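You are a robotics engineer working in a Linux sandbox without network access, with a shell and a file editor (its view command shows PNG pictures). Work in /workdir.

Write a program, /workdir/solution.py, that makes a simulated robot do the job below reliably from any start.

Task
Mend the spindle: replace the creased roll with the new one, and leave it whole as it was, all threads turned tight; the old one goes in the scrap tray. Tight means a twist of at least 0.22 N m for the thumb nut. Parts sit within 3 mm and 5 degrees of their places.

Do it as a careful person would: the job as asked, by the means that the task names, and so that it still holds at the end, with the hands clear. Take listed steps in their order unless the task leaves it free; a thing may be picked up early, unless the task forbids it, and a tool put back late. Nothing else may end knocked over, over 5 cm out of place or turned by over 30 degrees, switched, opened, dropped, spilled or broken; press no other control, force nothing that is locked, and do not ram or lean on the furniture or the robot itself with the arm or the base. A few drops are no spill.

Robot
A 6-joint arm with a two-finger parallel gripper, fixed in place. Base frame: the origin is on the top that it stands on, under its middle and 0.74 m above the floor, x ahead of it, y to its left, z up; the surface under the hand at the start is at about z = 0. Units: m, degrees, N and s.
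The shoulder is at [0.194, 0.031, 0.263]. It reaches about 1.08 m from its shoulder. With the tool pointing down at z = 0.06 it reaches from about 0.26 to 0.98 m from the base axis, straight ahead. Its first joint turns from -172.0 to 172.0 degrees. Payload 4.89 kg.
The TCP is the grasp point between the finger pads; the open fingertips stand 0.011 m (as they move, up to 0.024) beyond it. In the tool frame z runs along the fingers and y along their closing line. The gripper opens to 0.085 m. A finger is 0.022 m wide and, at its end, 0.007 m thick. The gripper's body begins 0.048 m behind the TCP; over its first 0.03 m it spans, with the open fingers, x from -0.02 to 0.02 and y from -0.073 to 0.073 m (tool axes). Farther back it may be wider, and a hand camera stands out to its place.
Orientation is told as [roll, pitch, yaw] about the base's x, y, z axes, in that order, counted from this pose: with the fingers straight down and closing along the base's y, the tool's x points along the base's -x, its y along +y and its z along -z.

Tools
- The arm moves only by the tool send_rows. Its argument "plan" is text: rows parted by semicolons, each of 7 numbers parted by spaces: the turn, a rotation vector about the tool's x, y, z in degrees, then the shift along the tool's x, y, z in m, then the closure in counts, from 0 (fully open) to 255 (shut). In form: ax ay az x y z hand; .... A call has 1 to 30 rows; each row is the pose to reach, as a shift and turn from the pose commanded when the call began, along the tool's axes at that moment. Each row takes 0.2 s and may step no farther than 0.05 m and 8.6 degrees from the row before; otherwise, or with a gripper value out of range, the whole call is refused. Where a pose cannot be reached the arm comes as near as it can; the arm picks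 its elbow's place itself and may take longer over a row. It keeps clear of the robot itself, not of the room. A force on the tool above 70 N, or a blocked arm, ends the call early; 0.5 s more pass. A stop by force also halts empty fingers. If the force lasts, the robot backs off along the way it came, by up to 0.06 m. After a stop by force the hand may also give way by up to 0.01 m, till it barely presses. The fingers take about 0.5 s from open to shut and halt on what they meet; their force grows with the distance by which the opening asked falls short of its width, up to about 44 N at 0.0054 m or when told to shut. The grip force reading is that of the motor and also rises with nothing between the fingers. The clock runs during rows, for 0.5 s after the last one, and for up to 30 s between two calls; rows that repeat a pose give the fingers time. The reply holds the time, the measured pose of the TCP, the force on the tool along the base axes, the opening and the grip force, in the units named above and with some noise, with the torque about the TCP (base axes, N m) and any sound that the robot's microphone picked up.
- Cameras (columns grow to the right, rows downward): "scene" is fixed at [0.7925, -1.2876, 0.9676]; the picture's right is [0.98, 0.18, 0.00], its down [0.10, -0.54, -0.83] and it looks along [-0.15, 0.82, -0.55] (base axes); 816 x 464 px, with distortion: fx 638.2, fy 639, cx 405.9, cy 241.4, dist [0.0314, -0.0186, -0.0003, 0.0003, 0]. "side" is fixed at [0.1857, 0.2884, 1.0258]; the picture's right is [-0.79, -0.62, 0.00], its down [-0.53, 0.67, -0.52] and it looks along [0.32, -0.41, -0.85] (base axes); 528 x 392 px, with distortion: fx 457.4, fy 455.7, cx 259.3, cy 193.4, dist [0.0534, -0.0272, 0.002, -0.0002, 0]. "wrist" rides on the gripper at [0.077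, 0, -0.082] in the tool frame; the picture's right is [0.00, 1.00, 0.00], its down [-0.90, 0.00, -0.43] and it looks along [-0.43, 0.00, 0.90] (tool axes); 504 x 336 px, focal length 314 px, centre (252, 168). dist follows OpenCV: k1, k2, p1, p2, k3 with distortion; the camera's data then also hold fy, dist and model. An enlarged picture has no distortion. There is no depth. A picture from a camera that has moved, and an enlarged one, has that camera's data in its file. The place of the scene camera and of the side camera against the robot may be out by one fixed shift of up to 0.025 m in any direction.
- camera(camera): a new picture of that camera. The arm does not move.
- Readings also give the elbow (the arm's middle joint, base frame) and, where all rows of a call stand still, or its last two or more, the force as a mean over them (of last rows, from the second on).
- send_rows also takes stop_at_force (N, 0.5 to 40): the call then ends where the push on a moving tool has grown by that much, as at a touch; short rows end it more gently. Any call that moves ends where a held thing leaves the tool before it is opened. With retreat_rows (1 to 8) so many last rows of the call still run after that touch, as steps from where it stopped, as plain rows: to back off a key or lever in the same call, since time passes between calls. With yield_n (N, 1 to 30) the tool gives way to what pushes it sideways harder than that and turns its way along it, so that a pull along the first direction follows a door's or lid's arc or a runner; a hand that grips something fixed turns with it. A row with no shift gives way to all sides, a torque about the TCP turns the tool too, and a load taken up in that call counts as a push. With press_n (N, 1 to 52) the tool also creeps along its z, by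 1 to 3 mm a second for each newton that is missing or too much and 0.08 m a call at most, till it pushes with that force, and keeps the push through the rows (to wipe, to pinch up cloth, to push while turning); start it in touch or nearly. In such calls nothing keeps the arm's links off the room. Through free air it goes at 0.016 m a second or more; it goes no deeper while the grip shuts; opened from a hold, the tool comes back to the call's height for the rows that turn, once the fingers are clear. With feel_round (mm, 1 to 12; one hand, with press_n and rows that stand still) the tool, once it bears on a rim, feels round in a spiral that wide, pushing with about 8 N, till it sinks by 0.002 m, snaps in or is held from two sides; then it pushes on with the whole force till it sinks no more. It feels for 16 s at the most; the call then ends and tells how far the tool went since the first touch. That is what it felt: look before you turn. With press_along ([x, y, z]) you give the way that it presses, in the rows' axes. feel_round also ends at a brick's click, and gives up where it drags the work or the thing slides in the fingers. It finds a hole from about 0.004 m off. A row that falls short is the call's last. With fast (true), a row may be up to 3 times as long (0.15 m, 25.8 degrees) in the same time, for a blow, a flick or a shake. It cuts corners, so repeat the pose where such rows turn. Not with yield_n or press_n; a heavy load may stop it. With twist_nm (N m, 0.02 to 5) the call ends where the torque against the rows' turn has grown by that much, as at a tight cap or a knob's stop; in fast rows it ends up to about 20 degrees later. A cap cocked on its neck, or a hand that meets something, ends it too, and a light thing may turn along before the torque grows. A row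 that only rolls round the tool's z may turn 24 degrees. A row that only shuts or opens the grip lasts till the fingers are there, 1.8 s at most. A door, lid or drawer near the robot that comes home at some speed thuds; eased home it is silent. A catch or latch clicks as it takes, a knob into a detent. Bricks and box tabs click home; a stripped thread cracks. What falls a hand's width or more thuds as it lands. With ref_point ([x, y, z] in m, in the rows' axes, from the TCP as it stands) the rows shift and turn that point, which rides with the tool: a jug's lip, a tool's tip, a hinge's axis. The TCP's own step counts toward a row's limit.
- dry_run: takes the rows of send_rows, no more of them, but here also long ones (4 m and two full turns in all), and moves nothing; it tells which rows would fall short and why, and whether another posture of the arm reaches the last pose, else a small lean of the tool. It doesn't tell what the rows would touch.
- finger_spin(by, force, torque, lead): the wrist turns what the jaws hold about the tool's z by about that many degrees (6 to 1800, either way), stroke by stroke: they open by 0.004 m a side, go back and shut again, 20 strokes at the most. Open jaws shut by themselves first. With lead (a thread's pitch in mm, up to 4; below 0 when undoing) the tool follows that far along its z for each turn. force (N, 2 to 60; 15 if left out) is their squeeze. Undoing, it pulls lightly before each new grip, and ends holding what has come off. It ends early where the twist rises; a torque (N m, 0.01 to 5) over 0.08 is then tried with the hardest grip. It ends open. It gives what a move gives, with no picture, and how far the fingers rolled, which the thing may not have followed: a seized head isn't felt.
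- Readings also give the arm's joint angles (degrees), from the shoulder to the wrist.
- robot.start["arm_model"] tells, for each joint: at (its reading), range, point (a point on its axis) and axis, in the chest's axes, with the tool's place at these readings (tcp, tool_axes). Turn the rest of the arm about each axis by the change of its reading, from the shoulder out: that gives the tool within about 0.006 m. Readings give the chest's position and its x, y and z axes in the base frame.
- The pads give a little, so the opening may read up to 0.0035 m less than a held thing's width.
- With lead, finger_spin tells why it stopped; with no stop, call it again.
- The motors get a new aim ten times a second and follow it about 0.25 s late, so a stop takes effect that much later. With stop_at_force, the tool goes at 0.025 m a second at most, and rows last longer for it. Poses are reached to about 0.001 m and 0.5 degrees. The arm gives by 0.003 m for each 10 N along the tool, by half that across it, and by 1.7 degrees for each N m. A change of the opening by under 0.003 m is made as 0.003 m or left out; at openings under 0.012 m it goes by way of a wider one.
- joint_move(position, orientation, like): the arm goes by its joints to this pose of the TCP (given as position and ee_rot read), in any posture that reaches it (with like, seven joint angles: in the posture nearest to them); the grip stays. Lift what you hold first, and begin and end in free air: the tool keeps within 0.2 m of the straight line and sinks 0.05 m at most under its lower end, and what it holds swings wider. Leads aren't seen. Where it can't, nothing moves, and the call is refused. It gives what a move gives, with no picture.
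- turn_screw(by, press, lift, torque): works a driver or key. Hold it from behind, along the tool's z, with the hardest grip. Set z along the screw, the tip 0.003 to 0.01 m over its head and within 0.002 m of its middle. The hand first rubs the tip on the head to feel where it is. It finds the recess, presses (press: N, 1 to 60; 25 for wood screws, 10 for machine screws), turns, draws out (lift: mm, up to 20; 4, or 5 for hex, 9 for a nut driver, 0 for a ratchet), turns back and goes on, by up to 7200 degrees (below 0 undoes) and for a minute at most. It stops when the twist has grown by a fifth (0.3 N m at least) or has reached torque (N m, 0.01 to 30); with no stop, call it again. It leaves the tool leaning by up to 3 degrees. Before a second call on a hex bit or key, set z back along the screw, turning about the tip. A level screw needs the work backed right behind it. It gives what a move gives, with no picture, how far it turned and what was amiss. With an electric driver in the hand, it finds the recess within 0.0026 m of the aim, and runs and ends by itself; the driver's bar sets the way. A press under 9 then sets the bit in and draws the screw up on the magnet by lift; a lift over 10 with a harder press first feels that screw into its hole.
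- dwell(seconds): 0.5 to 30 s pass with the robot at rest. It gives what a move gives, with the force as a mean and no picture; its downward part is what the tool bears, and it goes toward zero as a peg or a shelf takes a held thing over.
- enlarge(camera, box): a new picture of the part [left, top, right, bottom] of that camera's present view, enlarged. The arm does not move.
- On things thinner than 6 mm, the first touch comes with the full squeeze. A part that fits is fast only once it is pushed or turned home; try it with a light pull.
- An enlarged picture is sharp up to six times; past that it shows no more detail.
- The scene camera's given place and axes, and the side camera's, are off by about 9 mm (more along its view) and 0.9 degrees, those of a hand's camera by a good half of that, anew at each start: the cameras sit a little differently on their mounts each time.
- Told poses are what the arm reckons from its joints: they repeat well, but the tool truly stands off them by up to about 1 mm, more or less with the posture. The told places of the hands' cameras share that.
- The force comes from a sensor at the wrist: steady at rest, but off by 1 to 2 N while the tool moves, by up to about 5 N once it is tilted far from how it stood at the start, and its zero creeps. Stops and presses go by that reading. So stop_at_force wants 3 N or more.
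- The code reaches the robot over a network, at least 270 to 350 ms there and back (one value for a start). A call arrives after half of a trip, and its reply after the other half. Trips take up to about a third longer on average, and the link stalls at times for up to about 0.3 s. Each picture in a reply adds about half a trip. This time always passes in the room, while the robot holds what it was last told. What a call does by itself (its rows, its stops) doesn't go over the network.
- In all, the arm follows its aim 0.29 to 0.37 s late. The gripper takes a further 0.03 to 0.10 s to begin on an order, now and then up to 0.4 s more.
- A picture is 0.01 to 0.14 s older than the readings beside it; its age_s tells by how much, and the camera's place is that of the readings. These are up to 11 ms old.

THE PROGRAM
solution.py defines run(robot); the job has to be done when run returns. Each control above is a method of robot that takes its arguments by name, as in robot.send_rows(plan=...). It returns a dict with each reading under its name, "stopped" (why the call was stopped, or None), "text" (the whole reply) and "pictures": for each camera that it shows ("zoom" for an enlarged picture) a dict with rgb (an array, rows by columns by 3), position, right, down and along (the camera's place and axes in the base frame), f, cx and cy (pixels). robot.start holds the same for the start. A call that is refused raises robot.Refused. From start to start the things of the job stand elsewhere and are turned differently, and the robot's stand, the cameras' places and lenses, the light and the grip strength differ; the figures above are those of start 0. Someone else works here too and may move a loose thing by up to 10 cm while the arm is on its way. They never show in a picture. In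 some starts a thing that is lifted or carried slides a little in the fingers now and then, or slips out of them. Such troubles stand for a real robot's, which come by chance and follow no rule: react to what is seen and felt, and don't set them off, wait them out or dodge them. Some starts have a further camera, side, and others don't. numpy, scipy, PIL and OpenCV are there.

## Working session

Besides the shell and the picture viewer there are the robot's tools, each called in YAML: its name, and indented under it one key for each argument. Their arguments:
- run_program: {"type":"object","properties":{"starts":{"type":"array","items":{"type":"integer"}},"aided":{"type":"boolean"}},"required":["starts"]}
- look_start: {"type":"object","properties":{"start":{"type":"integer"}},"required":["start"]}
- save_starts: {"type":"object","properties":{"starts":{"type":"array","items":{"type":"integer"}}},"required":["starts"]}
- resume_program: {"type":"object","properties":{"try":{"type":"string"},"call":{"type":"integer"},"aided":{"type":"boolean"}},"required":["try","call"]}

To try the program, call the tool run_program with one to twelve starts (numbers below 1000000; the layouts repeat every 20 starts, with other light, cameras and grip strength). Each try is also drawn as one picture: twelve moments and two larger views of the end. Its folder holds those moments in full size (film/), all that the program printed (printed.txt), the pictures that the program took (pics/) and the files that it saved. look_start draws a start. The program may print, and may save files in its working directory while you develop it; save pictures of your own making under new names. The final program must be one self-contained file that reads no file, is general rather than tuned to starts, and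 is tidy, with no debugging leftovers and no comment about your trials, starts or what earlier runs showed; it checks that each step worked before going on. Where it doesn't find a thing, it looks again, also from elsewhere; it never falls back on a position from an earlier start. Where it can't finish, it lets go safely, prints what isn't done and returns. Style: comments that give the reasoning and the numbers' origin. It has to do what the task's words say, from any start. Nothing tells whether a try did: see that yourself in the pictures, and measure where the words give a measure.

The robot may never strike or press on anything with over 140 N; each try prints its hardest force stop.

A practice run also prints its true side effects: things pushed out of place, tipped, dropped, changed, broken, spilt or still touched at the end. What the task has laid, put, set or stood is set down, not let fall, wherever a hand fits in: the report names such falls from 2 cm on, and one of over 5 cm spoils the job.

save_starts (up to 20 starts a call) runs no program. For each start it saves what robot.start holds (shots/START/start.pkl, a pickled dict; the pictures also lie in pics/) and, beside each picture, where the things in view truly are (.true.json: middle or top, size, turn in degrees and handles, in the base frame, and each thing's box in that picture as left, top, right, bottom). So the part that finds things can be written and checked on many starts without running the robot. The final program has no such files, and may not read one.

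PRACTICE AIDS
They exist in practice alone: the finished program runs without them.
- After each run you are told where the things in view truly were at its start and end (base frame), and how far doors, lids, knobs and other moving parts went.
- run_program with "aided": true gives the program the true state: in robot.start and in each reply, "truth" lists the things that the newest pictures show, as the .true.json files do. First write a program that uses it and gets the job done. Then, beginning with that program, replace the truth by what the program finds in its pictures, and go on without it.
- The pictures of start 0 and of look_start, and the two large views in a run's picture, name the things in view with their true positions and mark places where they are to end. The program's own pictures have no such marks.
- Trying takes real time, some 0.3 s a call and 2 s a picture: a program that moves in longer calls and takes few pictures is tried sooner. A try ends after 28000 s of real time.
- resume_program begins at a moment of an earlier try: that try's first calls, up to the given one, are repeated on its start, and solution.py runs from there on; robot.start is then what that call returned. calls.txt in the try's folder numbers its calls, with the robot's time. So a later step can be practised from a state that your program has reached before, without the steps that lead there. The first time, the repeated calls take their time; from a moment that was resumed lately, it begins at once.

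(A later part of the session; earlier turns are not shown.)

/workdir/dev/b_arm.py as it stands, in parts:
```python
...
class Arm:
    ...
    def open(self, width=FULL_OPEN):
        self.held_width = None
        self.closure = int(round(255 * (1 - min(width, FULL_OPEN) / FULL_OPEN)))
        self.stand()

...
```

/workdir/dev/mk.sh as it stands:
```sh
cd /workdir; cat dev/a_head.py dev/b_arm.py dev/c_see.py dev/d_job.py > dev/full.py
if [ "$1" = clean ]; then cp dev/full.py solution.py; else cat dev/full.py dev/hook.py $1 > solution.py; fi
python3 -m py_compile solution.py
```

```bash
cd /workdir; sed -n 1050,1390p dev/full.py
```

```text
                        + turned(yaw, [0, shape.grip[1], 0]))
                tips[2] = max(tips[2], 0.003 + 0.011 * abs(np.sin(np.radians(lean))))
                poses.append((tips - fingertip(shape.width) * hand_axes(yaw, lean)[:, 2],
                              nearest_angle(yaw, bearing(tips)), lean))
        return self.roomiest(thing, poses, bearing(body.middle))

    def fetch(self, thing, body):
        """Takes a fallen or cramped part with a leaning hand and parks it in the open. Where
        there is room, a fallen one is turned toward upright, by a quarter turn at most."""
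        shape, arm = thing.shape, self.arm
        turn = min(body.tilt, 90.0) if body.tilt > FALLEN else 0.0
        try:
            goal, yaw, lean = self.leaning_pose(thing, body, turn)
        except Unfinished:
            turn = 0.0
            goal, yaw, lean = self.leaning_pose(thing, body, turn)
        before = goal - 0.05 * hand_axes(yaw, lean)[:, 2]
        arm.open(shape.width + 2 * GAP)
        arm.travel(at(before, TRAVEL_Z), yaw, lean)
        if not (arm.feel_to(before, 4) or arm.feel_to(goal, 4, step=0.004)):
            arm.shut()
            if abs(arm.opening - shape.width) < 0.004:
                axes = Rotation.from_euler("yz", [-np.sign(lean) * turn, yaw], degrees=True)
                foot = body.middle - axes.apply(UP * shape.height / 2)
                self.hold = Body(shape, foot, axes.as_matrix()).seen_from(arm.position, arm.axes)
                self.held, arm.held_width = thing, shape.width
                self.park(thing)
                return
            arm.open(shape.width + 2 * GAP)
        arm.feel_to(before, 10)
        arm.feel(TRAVEL_Z, 10)

    def height_over(self, thing):
        """A height of the TCP at which the fingers are clear of a thing, and of the rod."""
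        z = thing.foot[2] + thing.shape.grip[2] + 0.06
        return max(z, ROD_TOP + 0.05) if self.on_spindle(thing) else z

    def grip(self, thing, body, yaw):
        """Goes down round a measured part and shuts; False if it is not then held as meant."""
        shape, arm = thing.shape, self.arm
        thing.foot = body.foot
        goal = body.foot + turned(yaw, shape.grip)
        arm.settle(at(goal, arm.position[2]), yaw, shape.lean)
        if arm.feel(goal[2], 4, step=0.004):
            return False
        arm.settle(goal, yaw, shape.lean)
        arm.shut()
        self.hold = body.seen_from(arm.position, arm.axes)
        if (abs(arm.opening - shape.width) < 0.003 and self.check_hold()
                and apart(self.held_body().foot, body.foot) < 0.004):
            self.held, arm.held_width = thing, shape.width
            thing.twist -= arm.angles[2]
            return True
        arm.open(shape.width + 2 * GAP)
        return False

    def held_body(self):
        return Body(self.hold.shape, self.arm.position + self.arm.axes @ self.hold.foot,
                    self.arm.axes @ self.hold.axes)

    def check_hold(self):
        """Measures the held part anew; False if it is not seen in the fingers.

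        Between the pads it can slide along the tool's x and z and swing about the closing line.
        """
        arm, body = self.arm, self.held_body()
        view = self.close_up(self.look(), body.shape, body.foot)
        slack = np.array([0.005, 0.001, 0.005, 0.015, 0.05, 0.3 * (body.shape is NUT)])

        def tried(x, z, swing, reaches):
            start = body.shifted(np.array([x, 0, z, 0, np.radians(swing), 0]), arm.axes)
            result = fit([view], [start], slack, reaches, frame=arm.axes)
            found = result.bodies[0]
            # The camera is 25 mm over a held roll's face; edge on, rims fit any straight line.
            edge_on = (view.eye - found.foot) @ found.axes[:, 2] < found.shape.face + 0.015
            return result._replace(support=0.0) if edge_on else result
        best = tried(0, 0, 0, (0.002, 0.0015, 0.001, 0.001))
        if best.support < 0.8:
            # It slides out rather than in, and 4 degrees of swing are 4 mm at a roll's rim.
            slid = max((tried(x, z, swing, np.repeat([0.002, 0.0015, 0.001], 2))
                        for x, z, swing in product(SHIFTS, SHIFTS + 0.004, range(-12, 13, 4))),
                       key=lambda result: result.support)
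            if slid.support > best.support + CHANCE:
                best = slid
        seen = best.support > body.shape.least
        if seen:
            self.hold = best.bodies[0].seen_from(arm.position, arm.axes)
        return seen

    def carry(self, goal, yaw):
        """Brings the held part's foot to a point, and there trims it for how it now sits in the
        fingers. False if it is not seen in them.

        A small part that falls from high up may bounce off the table, so the way is made in one
        go, and the looking is done at its end, close over the table or the rod.
        """
        arm, thing, foot = self.arm, self.held, self.held_body().foot
        over = self.pose_for(thing, goal, yaw)[0][2] - goal[2]
        if apart(foot, self.axis) < 0.035 and foot[2] < ROD_TOP and arm.feel(ROD_TOP + over, 20):
            arm.feel(foot[2] + over, 5)     # it sticks on the rod, so it goes back to where it was
            raise Lost
        tall = self.on_map(self.room, np.linspace(foot, goal, 20)).min() < 0.1
        arm.travel(*self.pose_for(thing, goal, yaw),
                   over=over + SAG + (LEAFLET_TOP if tall else ROD_TOP))
        seen = self.check_hold()
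        arm.settle(*self.pose_for(thing, goal, yaw))
        return seen

    def lower(self, z, slow_from):
        """Lowers the held part until it touches; returns how far its foot then is over z."""
        arm = self.arm
        over = arm.position[2] - self.held_body().foot[2]
        if arm.position[2] < slow_from + over + 0.01 or not arm.feel(slow_from + over, 5):
            arm.feel(z - 0.006 + over, 5, step=0.002)
        if abs(self.held_body().foot[2] - z) > SEATED:
            self.check_hold()
        return self.held_body().foot[2] - z

    def let_go(self, z):
        """Opens the fingers round the part, which stands at the height z, and rises clear."""
        thing, arm = self.held, self.arm
        thing.foot = at(self.held_body().foot, z)
        thing.twist += arm.angles[2]
        self.held = None
        arm.open(thing.shape.width + 2 * GAP)
        arm.feel(self.height_over(thing), 8)

    def parking_place(self, thing):
        """A bare place near the spindle, with room for the hand and for the other parts."""
        places = level_grid(self.axis, 0.45, MAP_CELL).reshape(-1, 3)
        gap = self.on_map(self.bare, places)
        for place, radius, _ in self.obstacles(but=thing) + self.blocked:
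            gap = np.minimum(gap, np.linalg.norm(places[:, :2] - place[:2], axis=1) - radius)
        gap -= thing.shape.radius
        reach = np.linalg.norm(places, axis=1)
        merit = (np.minimum(gap, 0.1) + 0.5 * np.minimum(self.on_map(self.room, places), 0.2)
                 - 0.2 * np.linalg.norm(places - self.axis, axis=1))
        merit[(reach < 0.36) | (reach > 0.78) | (gap < 0.03)] = -np.inf
        best = [k for k in np.argsort(-merit)[:300] if np.isfinite(merit[k])]
        if not best:
            raise Unfinished(f"there is no bare place for the {thing.name}")
        costs = [0.05 * self.crowding(thing, *self.pose_for(thing, places[k], bearing(places[k])))
                 - merit[k] for k in best]
        return places[best[np.argmin(costs)]]

    def still_bare(self, place):
        """Whether the scene camera shows that nothing has come near a place since the start."""
        view = View(self.robot.camera(camera="scene")["pictures"]["scene"])
        view.seen = View(self.robot.start["pictures"]["scene"]).colours["wood"]
        return view.share("wood", place, 0.11) > 0.85

    def park(self, thing):
        """Sets the held part down on bare table. Where something may have been put in the way,
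        it goes down by feel from over a roll's height; a place that proves taken is given up."""
        for _ in range(TRIES):
            place = self.parking_place(thing)
            yaw = self.best_yaw(thing, place, bearing(self.axis))
            self.carry(at(place, SAG if self.still_bare(place) else SAG + ROLL.height), yaw)
            if self.lower(0.0, SAG) < 0.015:     # the lowest of the loose things is 0.021 high
                self.let_go(0.0)
                return
            self.blocked.append((place, 0.08, ROLL.height))
        raise Unfinished(f"no free place was found for the {thing.name}")

    def take_old(self, thing):
        """A held roll blocks the camera's view, so the tray is looked at first."""
        self.find_tray()
        self.pick(thing)

    def scrap(self, thing):
        """Stands the held roll in the tray. If it meets the rim, the tray has been moved, and
        the roll waits on the table while the tray is looked for."""
        yaw = self.best_yaw(thing, self.tray, bearing(self.tray))
        self.carry(at(self.tray, TRAY_RIM + SAG), yaw)
        if self.lower(TRAY_FLOOR, TRAY_RIM + SAG) < 0.015:
            self.let_go(TRAY_FLOOR)
        else:
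            self.blocked.append((self.tray, 0.22, TRAY_RIM))
            self.park(thing)

    def thread(self, thing, seat):
        """Lowers the held part over the rod to the height `seat`. If it will not go there, it is
        parked for a fresh grip, and False is returned.

        The 13 mm bores have 0.5 mm of play where the rod widens to 12 mm, less than the arm's
        error, so a part that catches there, or on a spigot, is felt round until it sinks.
        """
        arm = self.arm
        yaw = self.best_yaw(thing, at(self.axis, seat), -thing.twist)
        for _ in range(3):
            if not self.carry(at(self.axis, ROD_TOP + 0.008), yaw):
                break
            left = self.lower(seat, 0.055 if thing.shape is ROLL else ROD_TOP)
            for _ in range(3):
                if left < SEATED or apart(self.held_body().foot, self.axis) > 0.004:
                    break
                arm.stand(3, press_n=8, feel_round=3, press_along=(arm.axes.T @ -UP).tolist())
                left = self.lower(seat, ROD_TOP)
            if abs(left) < SEATED:
                return True
        self.park(thing)
        return False

    def stack(self, thing):
        if self.thread(thing, thing.shape.seat):
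            self.let_go(thing.shape.seat)

    # --- the nut ---

    def spin(self, until, **how):
        """Turns the nut until the robot reports `until`. A call makes about two of six turns."""
        self.arm.held_width = None
        for _ in range(6):
            if self.arm.note(self.robot.finger_spin(**how)):
                break
        if until not in (self.arm.state["stopped"] or ""):
            raise Lost

    def take_nut(self, nut):
        """Grips the nut and, if it is on the spindle, turns it off its thread."""
        self.pick(nut)
        if self.on_spindle(nut):
            self.spin("come off", by=-1080, force=40, lead=-PITCH_MM)
            self.arm.held_width = NUT.width

    def screw_on(self, nut):
        arm, self.torque = self.arm, 0.0
        if not self.thread(nut, NUT_START):
            return
        self.held, nut.foot = None, at(self.axis, NUT.seat)
        self.spin("twist", by=1080, force=20, lead=PITCH_MM, torque=TORQUE)
        # To make sure, it is turned on in small steps until the wrist reads the twist.
        zero = arm.state["ft_torque"][2]
        arm.shut()
        for _ in range(30):
            arm.send([(arm.position, tool_axes(arm.angles - [0, 0, 1]))] * 2)
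            self.torque = arm.state["ft_torque"][2] - zero
            if self.torque > (TIGHT + TORQUE) / 2:
                break
        arm.open(NUT.width + 2 * GAP)
        arm.feel(self.height_over(nut), 8)

    # --- checks ---

    def locate(self, thing):
        """Looks for a thing at every height on the rod, then on the table."""
        arm, shape, above = self.arm, thing.shape, ROD_TOP + 0.06
        heights = np.arange(shape.seat, min(shape.seat + 0.09, ROD_TOP + 0.002), 0.003)
        for turn in (0, 80, -80):       # each side has another background
            arm.travel(at(self.axis, above), bearing(self.axis) + turn, over=above)
            view = self.look()
            found = [hit for z in heights
                     for hit in spot(view, shape, at(self.axis, z), 0.005, least=0.2)]
            if found:
                foot = at(self.axis, max(found, key=lambda hit: hit[0])[1][2])
                body, support = measure(self.close_up(view, shape, foot), shape, foot, ON_ROD)
                if support > shape.least:
                    thing.foot = body.foot
                    return
        self.find(thing)

    def parked(self, thing):
        """Whether a thing is seen on the table."""
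        return not self.on_spindle(thing) and bool(self.sight(thing) or self.find(thing))

    def scrapped(self, thing):
        """Whether the roll is seen in the tray: standing, or else lying over its grey middle."""
        view = self.look_down_on(self.tray, TRAVEL_Z)
        if self.on_spindle(thing) or view.share("wood", self.tray, TRAY_HALF - 0.01) > 0.35:
            return False
        for _, thing.foot in self.sightings(view, thing, 0.16)[:1]:
            return np.abs(turned(-self.tray_yaw, thing.foot - self.tray)).max() < TRAY_HALF
        return view.share("grey", self.tray, 0.045) < 0.5

    def seated(self, thing):
        """Whether a thing is seen at its place in the stack, within the task's 3 mm."""
        if self.on_spindle(thing):
            self.locate(thing)
        return np.linalg.norm(thing.foot - at(self.axis, thing.shape.seat)) < 0.0028

    def fastened(self, nut):
        return self.seated(nut) and self.torque > TIGHT

    # --- the steps ---

    def recover(self, thing):
        """After a part has left the fingers: rises clear and sees where it has come to rest."""
        arm = self.arm
        thing.foot = at(self.held_body().foot, 0.0)
        thing.twist += arm.angles[2]
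        self.held = None
        arm.open(thing.shape.width + 2 * GAP)
        arm.feel(max(TRAVEL_Z, arm.position[2]), 10)
        if apart(thing.foot, self.axis) < 0.08:
            self.locate(thing)

    def bring(self, thing, take, put, arrived):
        """Takes and puts a thing until it is seen to have arrived."""
        for _ in range(TRIES):
            try:
                take(thing)
                put(thing)
            except Lost:
                self.recover(thing)
            if arrived(thing):
                return
        raise Unfinished(f"the {thing.name} could not be brought to its place")

    def mend(self):
        self.survey(self.find_spindle())
        while self.steps:
            self.bring(*self.steps[0][1:])
            self.steps.pop(0)

    def withdraw(self):
        """Sets down what is still held, on the table if it can, and takes the hand away."""
        arm = self.arm
        if self.held is not None:
            with suppress(Unfinished, Lost, self.robot.Refused):
                self.park(self.held)
        if self.held is not None:
            arm.held_width = None
            arm.feel(arm.position[2] - self.held_body().foot[2], 5)
            arm.open(self.held.shape.width + 2 * GAP)
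        arm.feel(max(0.38, arm.position[2]), 10)


def run(robot):
    job = Job(robot)
    try:
        job.mend()
    except (Unfinished, robot.Refused) as trouble:
        print(f"Stopped: {trouble}. Not done: {'; '.join(step[0] for step in job.steps)}.")
    else:
        print(f"The spindle is mended; the thumb nut took {job.torque:.2f} N m.")
    with suppress(Unfinished, robot.Refused):
        job.withdraw()
```

```bash
cd /workdir; python3 - <<'E'
for p in ("dev/b_arm.py","dev/c_see.py"):
    s=open(p).read().rstrip("\n")+"\n\n\n"
    open(p,"w").write(s)
E
sh dev/mk.sh clean; grep -n -B3 "^# Pictures\|^# The job\|^# The arm" solution.py; awk 'length>100' solution.py | wc -l; wc -l solution.py; md5sum solution.py; python3 -m pyflakes solution.py 2>&1 | head
```

```text
124-
125-
126-# ---------------------------------------------------------------------------------------------
127:# The arm
--
286-
287-
288-# ---------------------------------------------------------------------------------------------
289:# Pictures
--
696-
697-
698-# ---------------------------------------------------------------------------------------------
699:# The job
0
1390 solution.py
789c3dc403f27e7b092fe19a1de1f63d  solution.py
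python3.13: No module named pyflakes
```

run_program:
  starts: [100,101,102,103,104,105,106,107,108,109,110,111]
  aided: false

```text
start 100: the program ran to its end; ended at 826 s after 243 calls; force stops 0; side effects: none; picture: runs/042_start100/film.png
truly, at the start (base frame, m): lower flange middle [0.559, -0.148, 0.041], turned -45.0 degrees; new roll middle [0.65, -0.363, 0.06], turned 77.0 degrees; upper flange middle [0.559, -0.148, 0.153], turned -45.0 degrees; brake sleeve middle [0.559, -0.148, 0.188], turned -45.0 degrees; thumb nut middle [0.559, -0.148, 0.212], turned -45.0 degrees; creased roll middle [0.559, -0.148, 0.085], turned -45.0 degrees; film scrap top [0.885, -0.216, 0.004], turned -26.0 degrees; film spindle leaflet middle [0.583, 0.167, 0.133], turned -39.0 degrees
truly, at the end (base frame, m): lower flange middle [0.559, -0.149, 0.04], turned -46.0 degrees; new roll middle [0.56, -0.148, 0.085], turned 137.0 degrees; upper flange middle [0.559, -0.148, 0.152], turned -50.0 degrees; brake sleeve middle [0.559, -0.148, 0.188], turned -46.0 degrees; thumb nut middle [0.559, -0.148, 0.212], turned -83.0 degrees; creased roll middle [0.89, -0.215, 0.064], turned -93.0 degrees; film scrap top [0.885, -0.215, 0.004], turned -26.0 degrees; film spindle leaflet middle [0.583, 0.167, 0.133], turned -39.0 degrees
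The spindle is mended; the thumb nut took 0.35 N m.

start 101: the program ran to its end; ended at 930 s after 288 calls; force stops 0; side effects: none; picture: runs/042_start101/film.png
truly, at the start (base frame, m): lower flange middle [0.523, -0.113, 0.041], turned -45.0 degrees; new roll middle [0.592, -0.314, 0.06], turned -142.0 degrees; upper flange middle [0.523, -0.113, 0.153], turned -45.0 degrees; brake sleeve middle [0.523, -0.113, 0.188], turned -45.0 degrees; thumb nut middle [0.523, -0.113, 0.212], turned -45.0 degrees; creased roll middle [0.523, -0.113, 0.085], turned -45.0 degrees; film scrap top [0.802, -0.133, 0.004], turned -44.0 degrees
truly, at the end (base frame, m): lower flange middle [0.523, -0.113, 0.04], turned -46.0 degrees; new roll middle [0.523, -0.113, 0.085], turned -72.0 degrees; upper flange middle [0.524, -0.113, 0.152], turned -47.0 degrees; brake sleeve middle [0.524, -0.113, 0.188], turned 160.0 degrees; thumb nut middle [0.523, -0.113, 0.212], turned -93.0 degrees; creased roll middle [0.809, -0.133, 0.064], turned -161.0 degrees; film scrap top [0.802, -0.133, 0.004], turned -44.0 degrees
The spindle is mended; the thumb nut took 0.40 N m.

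start 102: the program ran to its end; ended at 859 s after 246 calls; force stops 0; side effects: none; picture: runs/042_start102/film.png
truly, at the start (base frame, m): lower flange middle [0.453, -0.255, 0.041], turned -45.0 degrees; new roll middle [0.508, -0.471, 0.06], turned -22.0 degrees; upper flange middle [0.453, -0.255, 0.153], turned -45.0 degrees; brake sleeve middle [0.453, -0.255, 0.188], turned -45.0 degrees; thumb nut middle [0.453, -0.255, 0.212], turned -45.0 degrees; creased roll middle [0.453, -0.255, 0.085], turned -45.0 degrees; film scrap top [0.747, -0.431, 0.004], turned -26.0 degrees
truly, at the end (base frame, m): lower flange middle [0.452, -0.254, 0.04], turned -43.0 degrees; new roll middle [0.451, -0.254, 0.085], turned 49.0 degrees; upper flange middle [0.453, -0.255, 0.152], turned -45.0 degrees; brake sleeve middle [0.452, -0.255, 0.188], turned -45.0 degrees; thumb nut middle [0.453, -0.255, 0.212], turned -92.0 degrees; creased roll middle [0.753, -0.433, 0.064], turned -114.0 degrees; film scrap top [0.747, -0.431, 0.004], turned -26.0 degrees; film spindle leaflet middle [0.516, 0.051, 0.133], turned -43.0 degrees
The spindle is mended; the thumb nut took 0.36 N m.

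start 103: the program ran to its end; ended at 895 s after 248 calls; force stops 0; side effects: none; picture: runs/042_start103/film.png
truly, at the start (base frame, m): lower flange middle [0.488, -0.219, 0.041], turned -45.0 degrees; new roll middle [0.574, -0.416, 0.06], turned 110.0 degrees; upper flange middle [0.488, -0.219, 0.153], turned -45.0 degrees; brake sleeve middle [0.488, -0.219, 0.188], turned -45.0 degrees; thumb nut middle [0.488, -0.219, 0.212], turned -45.0 degrees; creased roll middle [0.488, -0.219, 0.085], turned -45.0 degrees; film scrap top [0.786, -0.466, 0.004], turned -45.0 degrees
truly, at the end (base frame, m): lower flange middle [0.488, -0.22, 0.04], turned -46.0 degrees; new roll middle [0.488, -0.219, 0.085], turned 168.0 degrees; upper flange middle [0.488, -0.22, 0.152], turned -44.0 degrees; brake sleeve middle [0.488, -0.22, 0.188], turned -41.0 degrees; thumb nut middle [0.488, -0.219, 0.212], turned -81.0 degrees; creased roll middle [0.789, -0.467, 0.064], turned -124.0 degrees; film scrap top [0.786, -0.466, 0.004], turned -45.0 degrees
The spindle is mended; the thumb nut took 0.37 N m.

start 104: the program ran to its end; ended at 831 s after 235 calls; force stops 0; side effects: none; picture: runs/042_start104/film.png
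truly, at the start (base frame, m): lower flange middle [0.559, -0.219, 0.041], turned -45.0 degrees; new roll middle [0.642, -0.38, 0.06], turned -71.0 degrees; upper flange middle [0.559, -0.219, 0.153], turned -45.0 degrees; brake sleeve middle [0.559, -0.219, 0.188], turned -45.0 degrees; thumb nut middle [0.559, -0.219, 0.212], turned -45.0 degrees; creased roll middle [0.559, -0.219, 0.085], turned -45.0 degrees; film scrap top [0.915, -0.218, 0.004], turned -29.0 degrees; film spindle leaflet middle [0.506, 0.228, 0.133], turned -55.0 degrees
truly, at the end (base frame, m): lower flange middle [0.559, -0.219, 0.04], turned -45.0 degrees; new roll middle [0.559, -0.22, 0.085], turned -23.0 degrees; upper flange middle [0.558, -0.219, 0.152], turned -45.0 degrees; brake sleeve middle [0.559, -0.219, 0.188], turned -45.0 degrees; thumb nut middle [0.559, -0.219, 0.212], turned -79.0 degrees; creased roll middle [0.923, -0.215, 0.064], turned -117.0 degrees; film scrap top [0.915, -0.218, 0.004], turned -29.0 degrees
The spindle is mended; the thumb nut took 0.43 N m.

start 105: the program ran to its end; ended at 873 s after 260 calls; force stops 0; side effects: none; picture: runs/042_start105/film.png
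truly, at the start (base frame, m): lower flange middle [0.219, 0.417, 0.041], turned 45.0 degrees; new roll middle [0.275, 0.575, 0.06], turned 156.0 degrees; upper flange middle [0.219, 0.417, 0.153], turned 45.0 degrees; brake sleeve middle [0.219, 0.417, 0.188], turned 45.0 degrees; thumb nut middle [0.219, 0.417, 0.212], turned 45.0 degrees; creased roll middle [0.219, 0.417, 0.085], turned 45.0 degrees; film scrap top [0.388, 0.749, 0.004], turned 41.0 degrees; film spindle leaflet middle [-0.217, 0.348, 0.133], turned 49.0 degrees
truly, at the end (base frame, m): lower flange middle [0.219, 0.417, 0.04], turned 44.0 degrees; new roll middle [0.219, 0.418, 0.085], turned 105.0 degrees; upper flange middle [0.22, 0.417, 0.152], turned 47.0 degrees; brake sleeve middle [0.22, 0.418, 0.188], turned 46.0 degrees; thumb nut middle [0.219, 0.417, 0.212], turned 3.0 degrees; creased roll middle [0.39, 0.753, 0.064], turned -55.0 degrees; film scrap top [0.388, 0.749, 0.004], turned 41.0 degrees
The spindle is mended; the thumb nut took 0.35 N m.

start 106: the program ran to its end; ended at 834 s after 237 calls; force stops 0; side effects: none; picture: runs/042_start106/film.png
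truly, at the start (base frame, m): lower flange middle [0.594, -0.184, 0.041], turned -45.0 degrees; new roll middle [0.668, -0.419, 0.06], turned -77.0 degrees; upper flange middle [0.594, -0.184, 0.153], turned -45.0 degrees; brake sleeve middle [0.594, -0.184, 0.188], turned -45.0 degrees; thumb nut middle [0.594, -0.184, 0.212], turned -45.0 degrees; creased roll middle [0.594, -0.184, 0.085], turned -45.0 degrees; film scrap top [0.947, -0.209, 0.004], turned -9.0 degrees
truly, at the end (base frame, m): lower flange middle [0.594, -0.184, 0.04], turned -45.0 degrees; new roll middle [0.593, -0.184, 0.085], turned -17.0 degrees; upper flange middle [0.594, -0.184, 0.152], turned -45.0 degrees; brake sleeve middle [0.594, -0.184, 0.188], turned -46.0 degrees; thumb nut middle [0.594, -0.184, 0.212], turned -89.0 degrees; creased roll middle [0.954, -0.211, 0.064], turned -120.0 degrees; film scrap top [0.947, -0.209, 0.004], turned -9.0 degrees
The spindle is mended; the thumb nut took 0.38 N m.

start 107: the program ran to its end; ended at 852 s after 233 calls; force stops 0; side effects: none; picture: runs/042_start107/film.png
truly, at the start (base frame, m): lower flange middle [0.523, -0.255, 0.041], turned -45.0 degrees; new roll middle [0.566, -0.492, 0.06], turned -158.0 degrees; upper flange middle [0.523, -0.255, 0.153], turned -45.0 degrees; brake sleeve middle [0.523, -0.255, 0.188], turned -45.0 degrees; thumb nut middle [0.523, -0.255, 0.212], turned -45.0 degrees; creased roll middle [0.523, -0.255, 0.085], turned -45.0 degrees; film scrap top [0.808, -0.412, 0.004], turned -47.0 degrees
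truly, at the end (base frame, m): lower flange middle [0.523, -0.255, 0.04], turned -45.0 degrees; new roll middle [0.523, -0.255, 0.085], turned -99.0 degrees; upper flange middle [0.523, -0.254, 0.152], turned -42.0 degrees; brake sleeve middle [0.523, -0.254, 0.188], turned -43.0 degrees; thumb nut middle [0.523, -0.255, 0.212], turned -81.0 degrees; creased roll middle [0.812, -0.413, 0.064], turned -106.0 degrees; film scrap top [0.808, -0.412, 0.004], turned -47.0 degrees; film spindle leaflet middle [0.544, 0.05, 0.133], turned -51.0 degrees
The spindle is mended; the thumb nut took 0.41 N m.

start 108: the program ran to its end; ended at 694 s after 261 calls; force stops 1, the hardest at 98 N; side effects: none; picture: runs/042_start108/film.png
truly, at the start (base frame, m): lower flange middle [0.559, -0.148, 0.041], turned -45.0 degrees; new roll middle [0.62, -0.338, 0.06], turned 31.0 degrees; upper flange middle [0.559, -0.148, 0.153], turned -45.0 degrees; brake sleeve middle [0.559, -0.148, 0.188], turned -45.0 degrees; thumb nut middle [0.559, -0.148, 0.212], turned -45.0 degrees; creased roll middle [0.559, -0.148, 0.085], turned -45.0 degrees; film scrap top [0.836, -0.207, 0.004], turned -22.0 degrees
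truly, at the end (base frame, m): lower flange middle [0.558, -0.149, 0.041], turned -47.0 degrees; new roll middle [0.558, -0.15, 0.085], turned 101.0 degrees; upper flange middle [0.558, -0.149, 0.153], turned -45.0 degrees; brake sleeve middle [0.751, -0.154, 0.013], turned -17.0 degrees; thumb nut middle [0.449, -0.339, 0.012], turned -86.0 degrees; creased roll middle [0.84, -0.208, 0.064], turned -165.0 degrees; film scrap top [0.837, -0.207, 0.004], turned -22.0 degrees; film spindle leaflet middle [0.535, 0.313, 0.133], turned -41.0 degrees
Stopped: the arm was stopped on its way (stopped in row 10: the force on the tool passed its limit at 98 N (the readings are from after the stop); the commanded pose is now the measured one). Not done: put on the brake sleeve; screw the thumb nut tight.

start 109: the program ran to its end; ended at 846 s after 247 calls; force stops 0; side effects: none; picture: runs/042_start109/film.png
truly, at the start (base frame, m): lower flange middle [0.523, -0.255, 0.041], turned -45.0 degrees; new roll middle [0.639, -0.365, 0.06], turned -55.0 degrees; upper flange middle [0.523, -0.255, 0.153], turned -45.0 degrees; brake sleeve middle [0.523, -0.255, 0.188], turned -45.0 degrees; thumb nut middle [0.523, -0.255, 0.212], turned -45.0 degrees; creased roll middle [0.523, -0.255, 0.085], turned -45.0 degrees; film scrap top [0.877, -0.439, 0.004], turned -65.0 degrees
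truly, at the end (base frame, m): lower flange middle [0.523, -0.255, 0.04], turned -45.0 degrees; new roll middle [0.522, -0.254, 0.085], turned -46.0 degrees; upper flange middle [0.523, -0.254, 0.152], turned -44.0 degrees; brake sleeve middle [0.523, -0.254, 0.188], turned -44.0 degrees; thumb nut middle [0.523, -0.255, 0.212], turned -89.0 degrees; creased roll middle [0.884, -0.438, 0.064], turned -114.0 degrees; film scrap top [0.877, -0.438, 0.004], turned -65.0 degrees
The spindle is mended; the thumb nut took 0.34 N m.

start 110: the program ran to its end; ended at 835 s after 244 calls; force stops 0; side effects: none; picture: runs/042_start110/film.png
truly, at the start (base frame, m): lower flange middle [0.453, -0.255, 0.041], turned -45.0 degrees; new roll middle [0.451, -0.483, 0.06], turned 38.0 degrees; upper flange middle [0.453, -0.255, 0.153], turned -45.0 degrees; brake sleeve middle [0.453, -0.255, 0.188], turned -45.0 degrees; thumb nut middle [0.453, -0.255, 0.212], turned -45.0 degrees; creased roll middle [0.453, -0.255, 0.085], turned -45.0 degrees; film scrap top [0.834, -0.338, 0.004], turned -35.0 degrees
truly, at the end (base frame, m): lower flange middle [0.452, -0.255, 0.04], turned -45.0 degrees; new roll middle [0.452, -0.255, 0.085], turned 118.0 degrees; upper flange middle [0.452, -0.255, 0.152], turned -45.0 degrees; brake sleeve middle [0.453, -0.254, 0.188], turned -45.0 degrees; thumb nut middle [0.453, -0.255, 0.212], turned -87.0 degrees; creased roll middle [0.84, -0.337, 0.064], turned -107.0 degrees; film scrap top [0.834, -0.338, 0.004], turned -35.0 degrees
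The spindle is mended; the thumb nut took 0.33 N m.

start 111: the program ran to its end; ended at 545 s after 207 calls; force stops 0; side effects: film new on the floor; picture: runs/042_start111/film.png
truly, at the start (base frame, m): lower flange middle [0.559, -0.148, 0.041], turned -45.0 degrees; new roll middle [0.559, -0.355, 0.06], turned -34.0 degrees; upper flange middle [0.559, -0.148, 0.153], turned -45.0 degrees; brake sleeve middle [0.559, -0.148, 0.188], turned -45.0 degrees; thumb nut middle [0.559, -0.148, 0.212], turned -45.0 degrees; creased roll middle [0.559, -0.148, 0.085], turned -45.0 degrees; film scrap top [0.881, -0.228, 0.004], turned -28.0 degrees
truly, at the end (base frame, m): lower flange middle [0.559, -0.149, 0.041], turned -46.0 degrees; new roll middle [1.124, -2.268, -0.688], turned -51.0 degrees; upper flange middle [0.599, -0.499, 0.024], turned -45.0 degrees; brake sleeve middle [0.709, -0.289, 0.012], turned -66.0 degrees; thumb nut middle [0.452, -0.22, 0.016], turned -4.0 degrees; creased roll middle [0.887, -0.228, 0.064], turned -105.0 degrees; film scrap top [0.881, -0.228, 0.004], turned -28.0 degrees
Stopped: the new roll was not found on the table. Not done: put on the new roll; put on the upper flange; put on the brake sleeve; screw the thumb nut tight.
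```

View /workdir/runs/042_start108/film.png

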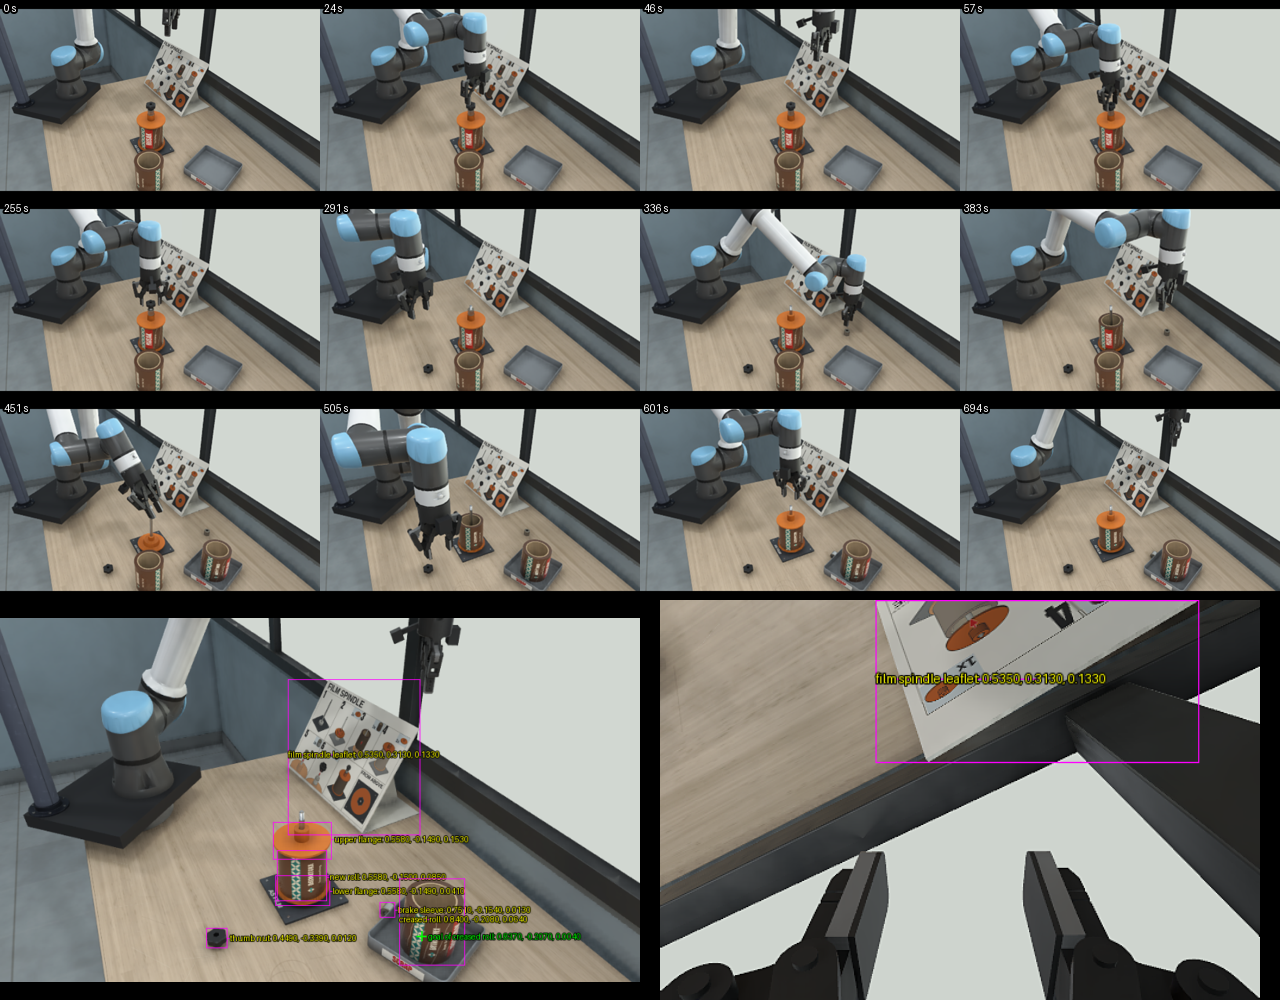

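View /workdir/runs/042_start111/film.png

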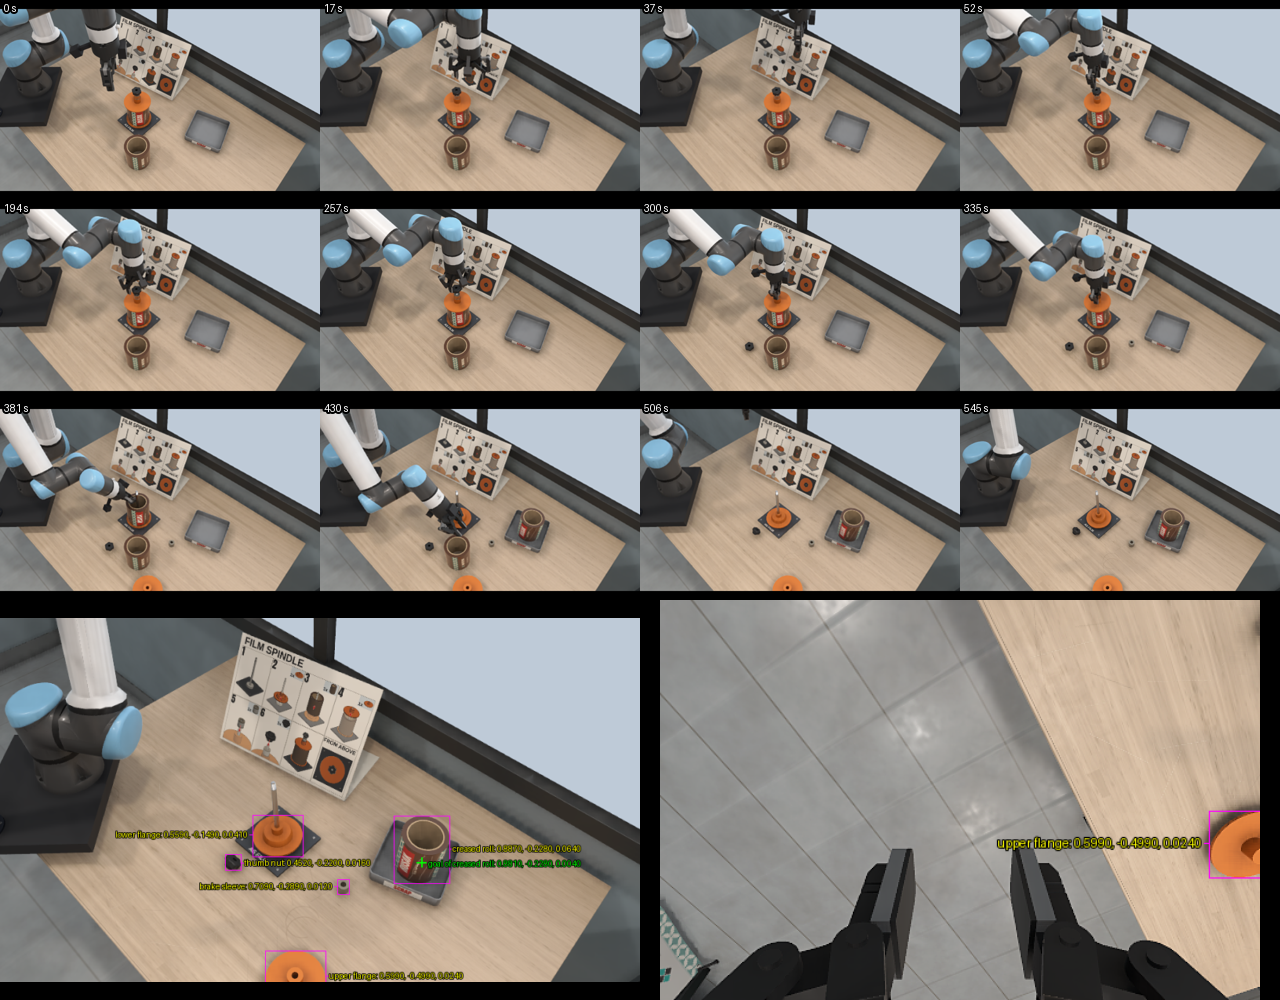

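```bash
cd /workdir; ls runs/042_start108; tail -n 50 runs/042_start108/calls.txt | cut -c1-200; cat dev/hook.py; cat dev/L dev/T
```

```text
calls.txt
film
film.png
pics
printed.txt
solution.py
212 625.3 s enlarge
213 626.0 s enlarge
214 630.0 s send_rows
215 630.3 s camera
216 630.9 s enlarge
217 631.6 s enlarge
218 633.4 s enlarge
219 634.1 s enlarge
220 635.9 s enlarge
221 636.7 s enlarge
222 640.3 s send_rows
223 640.7 s camera
224 641.5 s enlarge
225 642.2 s enlarge
226 644.0 s enlarge
227 644.7 s enlarge
228 646.5 s enlarge
229 647.1 s enlarge
230 649.2 s enlarge
231 649.9 s enlarge
232 651.8 s enlarge
233 652.6 s enlarge
234 657.0 s send_rows
235 657.4 s camera
236 658.2 s enlarge
237 659.0 s enlarge
238 660.8 s enlarge
239 661.6 s enlarge
240 663.6 s enlarge
241 664.3 s enlarge
242 666.1 s enlarge
243 666.8 s enlarge
244 668.6 s enlarge
245 669.3 s enlarge
246 673.3 s send_rows
247 673.8 s camera
248 674.6 s enlarge
249 675.3 s enlarge
250 677.0 s enlarge
251 677.7 s enlarge
252 679.5 s enlarge
253 680.1 s enlarge
254 682.1 s enlarge
255 682.8 s enlarge
256 684.6 s enlarge
257 685.4 s enlarge
258 687.3 s enlarge
259 688.0 s enlarge
260 692.5 s send_rows
261 694.3 s send_rows


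# ---- practice-only logging ----
import traceback
_run=run
class Spy:
    def __init__(s,robot):
        s._r=robot; s.start=robot.start; s.Refused=robot.Refused; s.truth={}; s.n=0; s.job=None; s.log=open("log.txt","w"); s.prev={}; s.rel=None; s.sup=0; s.picking=""; s.t0=0; s.last=robot.start
        s.keep(robot.start)
    def keep(s,r):
        for t in r.get("truth") or []: s.truth[t["name"]]=t
        s.now={t["name"] for t in r.get("truth") or []}
    def say(s,*a): print(f"[{s.n}]",*a,file=s.log,flush=True)
    def __getattr__(s,name):
        def call(**kw):
            r=getattr(s._r,name)(**kw); s.n+=1; s.keep(r)
            if "position" in r:
                s.last=r
                opts={k:v for k,v in kw.items() if k!="plan"}
                known=("clock","position","ee_rot","ft_","opening","gripper_force","joint","elbow","chest","mean force","stopped")
                extra=[l for l in r["text"].split("\n") if not l.startswith(known)]
                s.say("  .",name,opts or "","t",r["clock"],r["position"],r["ee_rot"],"F",r["ft_force"],"T",r["ft_torque"],"op",r["opening"],("STOP "+r["stopped"][:90]) if r["stopped"] else "",extra or "")
                if any("heard" in l for l in extra): s.say("HEARD",extra)
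                if r["stopped"] and "as much as was asked" not in r["stopped"]: s.say("STOP",r["stopped"][:150])
            j=s.job
            for k in s.now:
                t=s.truth[k]; c=np.array(t.get("centre",t.get("top")))
                if j and j.held is not None and j.held.name==k:
                    if "position" in r:
                        rel=np.r_[tool_axes(r["ee_rot"]).T@(c-r["position"])*1e3,t["tilt"]]
                        if s.rel is not None and s.rel[0]==k and np.abs(rel-s.rel[1]).max()>1.9: s.say("SLID",k,np.round(s.rel[1],1),"->",np.round(rel,1),"z",c[2],"t",r["clock"],"held since",s.t0)
                        if s.rel is None or s.rel[0]!=k: s.t0=r["clock"]
                        s.rel=(k,rel)
                    s.prev.pop(k,None)
                else:
                    if s.rel is not None and s.rel[0]==k: s.rel=None
                    if k in s.prev and np.linalg.norm(c-s.prev[k])>0.0045: s.say("MOVED",k,s.prev[k],"->",c,"tilt",t.get("tilt"),"hand",s.last["position"]); s.prev[k]=c
                    s.prev.setdefault(k,c)
            return r
        return call
def run(robot):
    spy=hooked(robot)
    guarded(spy,_run)
def hooked(robot):
    spy=Spy(robot)
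    def tf(name):
        t=spy.truth.get(name)
        return None if t is None else np.array(t.get("centre",t.get("top")))
    def err(name,foot,h):
        c=tf(name)
        return "" if c is None else f"err {np.round((foot+UP*h/2-c)*1e3,1)} tilt {spy.truth[name].get('tilt')} yaw {spy.truth[name].get('yaw')}"
    def wrap(name,after=None):
        f=getattr(Job,name,None)
        if f is None: return
        def g(self,*a,**k):
            spy.job=self
            if name=="pick": spy.picking=a[0].name
            if name=="check_hold": spy.sup=0
            if after is None: spy.say(name,*[getattr(x,"name","") for x in a])
            try: out=f(self,*a,**k)
            except Exception as e:
                spy.say("EXC in",name,repr(e)); raise
            if after: spy.say(name,after(self,out,*a))
            return out
        setattr(Job,name,g)
    def hold(j,o,*a):
        b=j.held_body(); nm=j.held.name if j.held else spy.picking
        h=j.hold; x,_,z=h.axes[:,2]
        return f"hold {np.round(h.foot*1e3,1)} lean {np.degrees(np.arctan2(-x,-z)):.1f} {o} sup {spy.sup:.2f} "+err(nm,b.foot+(b.axes[:,2]-UP)*b.shape.height/2,b.shape.height)
    for n in ("pick","park","scrap","stack","take_nut","screw_on","find","find_tray","recover","check_stack","fetch","confirm"): wrap(n)
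    wrap("calibrate",lambda j,o,*a:f"{np.round(j.mount*1e3,1)} {j.axis} "+(err('thumb nut',j.nut.foot,0.024) if o else 'FAILED'))
    wrap("survey",lambda j,o,*a:f"tray {np.round(j.tray,3)} {j.tray_yaw} true {tf('film scrap')} roll "+err('new roll',j.new.foot,0.12))
    wrap("sight",lambda j,o,t,*a:t.name+" "+("NONE" if o is None else "ok"))
    wrap("recognise",lambda j,o,v,t,f,*a:t.name+f" at {np.round(f,3)} sup {spy.ms} "+("NONE" if o is None else f"tilt {o.tilt:.0f} head {bearing(o.axes[:,2]):.0f} "+err(t.name,o.middle-UP*t.shape.height/2,t.shape.height)))
    wrap("roomiest",lambda j,o,t,p,w,*a:f"{t.name} {np.round(o[0],3)} yaw {o[1]:.0f} lean {o[2]:.0f} crowd {j.crowding(t,*o):.2f}")
    spy.ms=[]
    for nm in ("measure","measure_fallen"):
        def mk(f,nm=nm):
            def g(*a,**k):
                r=f(*a,**k); spy.ms=([] if nm=="measure" else spy.ms)+[round(r[1],2)]; return r
            return g
        _run.__globals__[nm]=mk(_run.__globals__[nm])
    wrap("check_hold",hold)
    wrap("fastened",lambda j,o,*a:f"{o} torque {j.torque:.2f}")
    wrap("still_bare",lambda j,o,*a:f"{o}")
    wrap("locate",lambda j,o,t,*a:f"{t.name} {np.round(t.foot,4)} "+err(t.name,t.foot,t.shape.height))
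    wrap("seated",lambda j,o,t,*a:f"{t.name} {o}")
    wrap("scrapped",lambda j,o,t,*a:f"{t.name} {o}")
    wrap("lower",lambda j,o,*a:f"{a} -> {o:.4f} "+hold(j,None))
    f0=fit
    def fit2(*a,**k):
        r=f0(*a,**k); spy.sup=max(getattr(spy,"sup",0),r.support); return r
    _run.__globals__["fit"]=fit2
    return spy
def guarded(spy,f):
    try: f(spy)
    except Exception: spy.say(traceback.format_exc()); print(traceback.format_exc().strip().split("\n")[-1])
#!/bin/sh
# L run : the summary lines of a run's log
grep -v '^\[[0-9]*\]   \.' /workdir/runs/$1/log.txt | grep '^\[' | cut -c1-190
#!/bin/sh
# T runs... : only the troubles of each run
for r in "$@"; do echo "== $r"; grep -v '^\[[0-9]*\]   \.' /workdir/runs/$r/log.txt | grep -E 'SLID|MOVED|HEARD|STOP|EXC|NONE|False|FAILED|fastened|sup 0\.[0-5]' | grep -v -E 'come off its|twist at the wrist|MOVED thumb nut.* 0\.2[012].*-> .* 0\.2[012]|it sank and' | cut -c1-170; echo "   feel_round: $(grep -c feel_round /workdir/runs/$r/log.txt)"; done
```

```bash
cd /workdir; cp solution.py dev/clean_v1.py; sh dev/mk.sh; tail -n 75 runs/042_start111/calls.txt | head -n 40 | tr '\n' ';'; echo; sed -n 185,212p runs/042_start108/calls.txt | tr '\n' ';'; ls runs/042_start108/pics | tail -n 70 | tr '\n' ' '
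```

```text
133 438.6 s dry_run;134 441.3 s send_rows;135 442.8 s send_rows;136 444.0 s send_rows;137 446.5 s send_rows;138 446.8 s camera;139 449.2 s send_rows;140 449.5 s camera;141 450.3 s enlarge;142 450.9 s enlarge;143 452.9 s enlarge;144 453.5 s enlarge;145 455.6 s enlarge;146 456.2 s enlarge;147 458.1 s enlarge;148 458.7 s enlarge;149 460.7 s enlarge;150 461.4 s enlarge;151 466.2 s send_rows;152 466.5 s camera;153 467.4 s enlarge;154 468.1 s enlarge;155 472.1 s send_rows;156 472.4 s camera;157 473.4 s enlarge;158 474.0 s enlarge;159 478.6 s send_rows;160 478.9 s camera;161 479.5 s enlarge;162 480.1 s enlarge;163 481.5 s enlarge;164 482.1 s enlarge;165 486.6 s send_rows;166 487.0 s camera;167 490.1 s send_rows;168 490.4 s camera;169 494.0 s send_rows;170 494.3 s camera;171 495.0 s enlarge;172 495.5 s enlarge;
185 579.3 s dry_run;186 579.7 s dry_run;187 583.4 s send_rows;188 584.9 s send_rows;189 587.7 s send_rows;190 589.6 s send_rows;191 590.0 s camera;192 594.3 s send_rows;193 594.6 s camera;194 601.0 s send_rows;195 601.4 s camera;196 605.8 s send_rows;197 606.2 s camera;198 606.7 s enlarge;199 607.4 s enlarge;200 609.2 s enlarge;201 610.0 s enlarge;202 611.9 s enlarge;203 612.6 s enlarge;204 614.5 s enlarge;205 615.3 s enlarge;206 617.3 s enlarge;207 617.9 s enlarge;208 621.5 s send_rows;209 621.8 s camera;210 622.7 s enlarge;211 623.4 s enlarge;212 625.3 s enlarge;249_wrist.json 249_wrist.png 250_zoom.json 250_zoom.png 251_zoom.json 251_zoom.png 252_zoom.json 252_zoom.png 253_zoom.json 253_zoom.png 254_zoom.json 254_zoom.png 255_zoom.json 255_zoom.png 256_zoom.json 256_zoom.png 257_zoom.json 257_zoom.png 258_zoom.json 258_zoom.png 259_zoom.json 259_zoom.png 261_wrist.json 261_wrist.png 262_zoom.json 262_zoom.png 263_zoom.json 263_zoom.png 264_zoom.json 264_zoom.png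 265_zoom.json 265_zoom.png 266_zoom.json 266_zoom.png 267_zoom.json 267_zoom.png 268_zoom.json 268_zoom.png 269_zoom.json 269_zoom.png 271_zoom.json 271_zoom.png 272_zoom.json 272_zoom.png 274_wrist.json 274_wrist.png 275_zoom.json 275_zoom.png 276_zoom.json 276_zoom.png 277_zoom.json 277_zoom.png 278_zoom.json 278_zoom.png 279_zoom.json 279_zoom.png 280_zoom.json 280_zoom.png 281_zoom.json 281_zoom.png 282_zoom.json 282_zoom.png 283_zoom.json 283_zoom.png 284_zoom.json 284_zoom.png 285_zoom.json 285_zoom.png 286_zoom.json 286_zoom.png 
```

run_program:
  starts: [108,111]
  aided: true

```text
start 108: the program ran to its end; ended at 852 s after 246 calls; force stops 0; side effects: none; picture: runs/043_start108/film.png
truly, at the start (base frame, m): lower flange middle [0.559, -0.148, 0.041], turned -45.0 degrees; new roll middle [0.62, -0.338, 0.06], turned 31.0 degrees; upper flange middle [0.559, -0.148, 0.153], turned -45.0 degrees; brake sleeve middle [0.559, -0.148, 0.188], turned -45.0 degrees; thumb nut middle [0.559, -0.148, 0.212], turned -45.0 degrees; creased roll middle [0.559, -0.148, 0.085], turned -45.0 degrees; film scrap top [0.836, -0.207, 0.004], turned -22.0 degrees
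truly, at the end (base frame, m): lower flange middle [0.558, -0.149, 0.04], turned -47.0 degrees; new roll middle [0.559, -0.149, 0.085], turned 90.0 degrees; upper flange middle [0.558, -0.149, 0.152], turned -49.0 degrees; brake sleeve middle [0.558, -0.149, 0.188], turned -47.0 degrees; thumb nut middle [0.559, -0.148, 0.212], turned -77.0 degrees; creased roll middle [0.839, -0.207, 0.064], turned -156.0 degrees; film scrap top [0.836, -0.207, 0.004], turned -22.0 degrees
The spindle is mended; the thumb nut took 0.35 N m.

start 111: the program ran to its end; ended at 835 s after 250 calls; force stops 0; side effects: none; picture: runs/043_start111/film.png
truly, at the start (base frame, m): lower flange middle [0.559, -0.148, 0.041], turned -45.0 degrees; new roll middle [0.559, -0.355, 0.06], turned -34.0 degrees; upper flange middle [0.559, -0.148, 0.153], turned -45.0 degrees; brake sleeve middle [0.559, -0.148, 0.188], turned -45.0 degrees; thumb nut middle [0.559, -0.148, 0.212], turned -45.0 degrees; creased roll middle [0.559, -0.148, 0.085], turned -45.0 degrees; film scrap top [0.881, -0.228, 0.004], turned -28.0 degrees
truly, at the end (base frame, m): lower flange middle [0.559, -0.149, 0.04], turned -47.0 degrees; new roll middle [0.558, -0.148, 0.085], turned 24.0 degrees; upper flange middle [0.559, -0.149, 0.152], turned -45.0 degrees; brake sleeve middle [0.558, -0.149, 0.188], turned -39.0 degrees; thumb nut middle [0.559, -0.148, 0.212], turned -78.0 degrees; creased roll middle [0.886, -0.224, 0.064], turned -104.0 degrees; film scrap top [0.881, -0.228, 0.004], turned -28.0 degrees; film spindle leaflet middle [0.613, 0.168, 0.133], turned -35.0 degrees
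The spindle is mended; the thumb nut took 0.34 N m.
```

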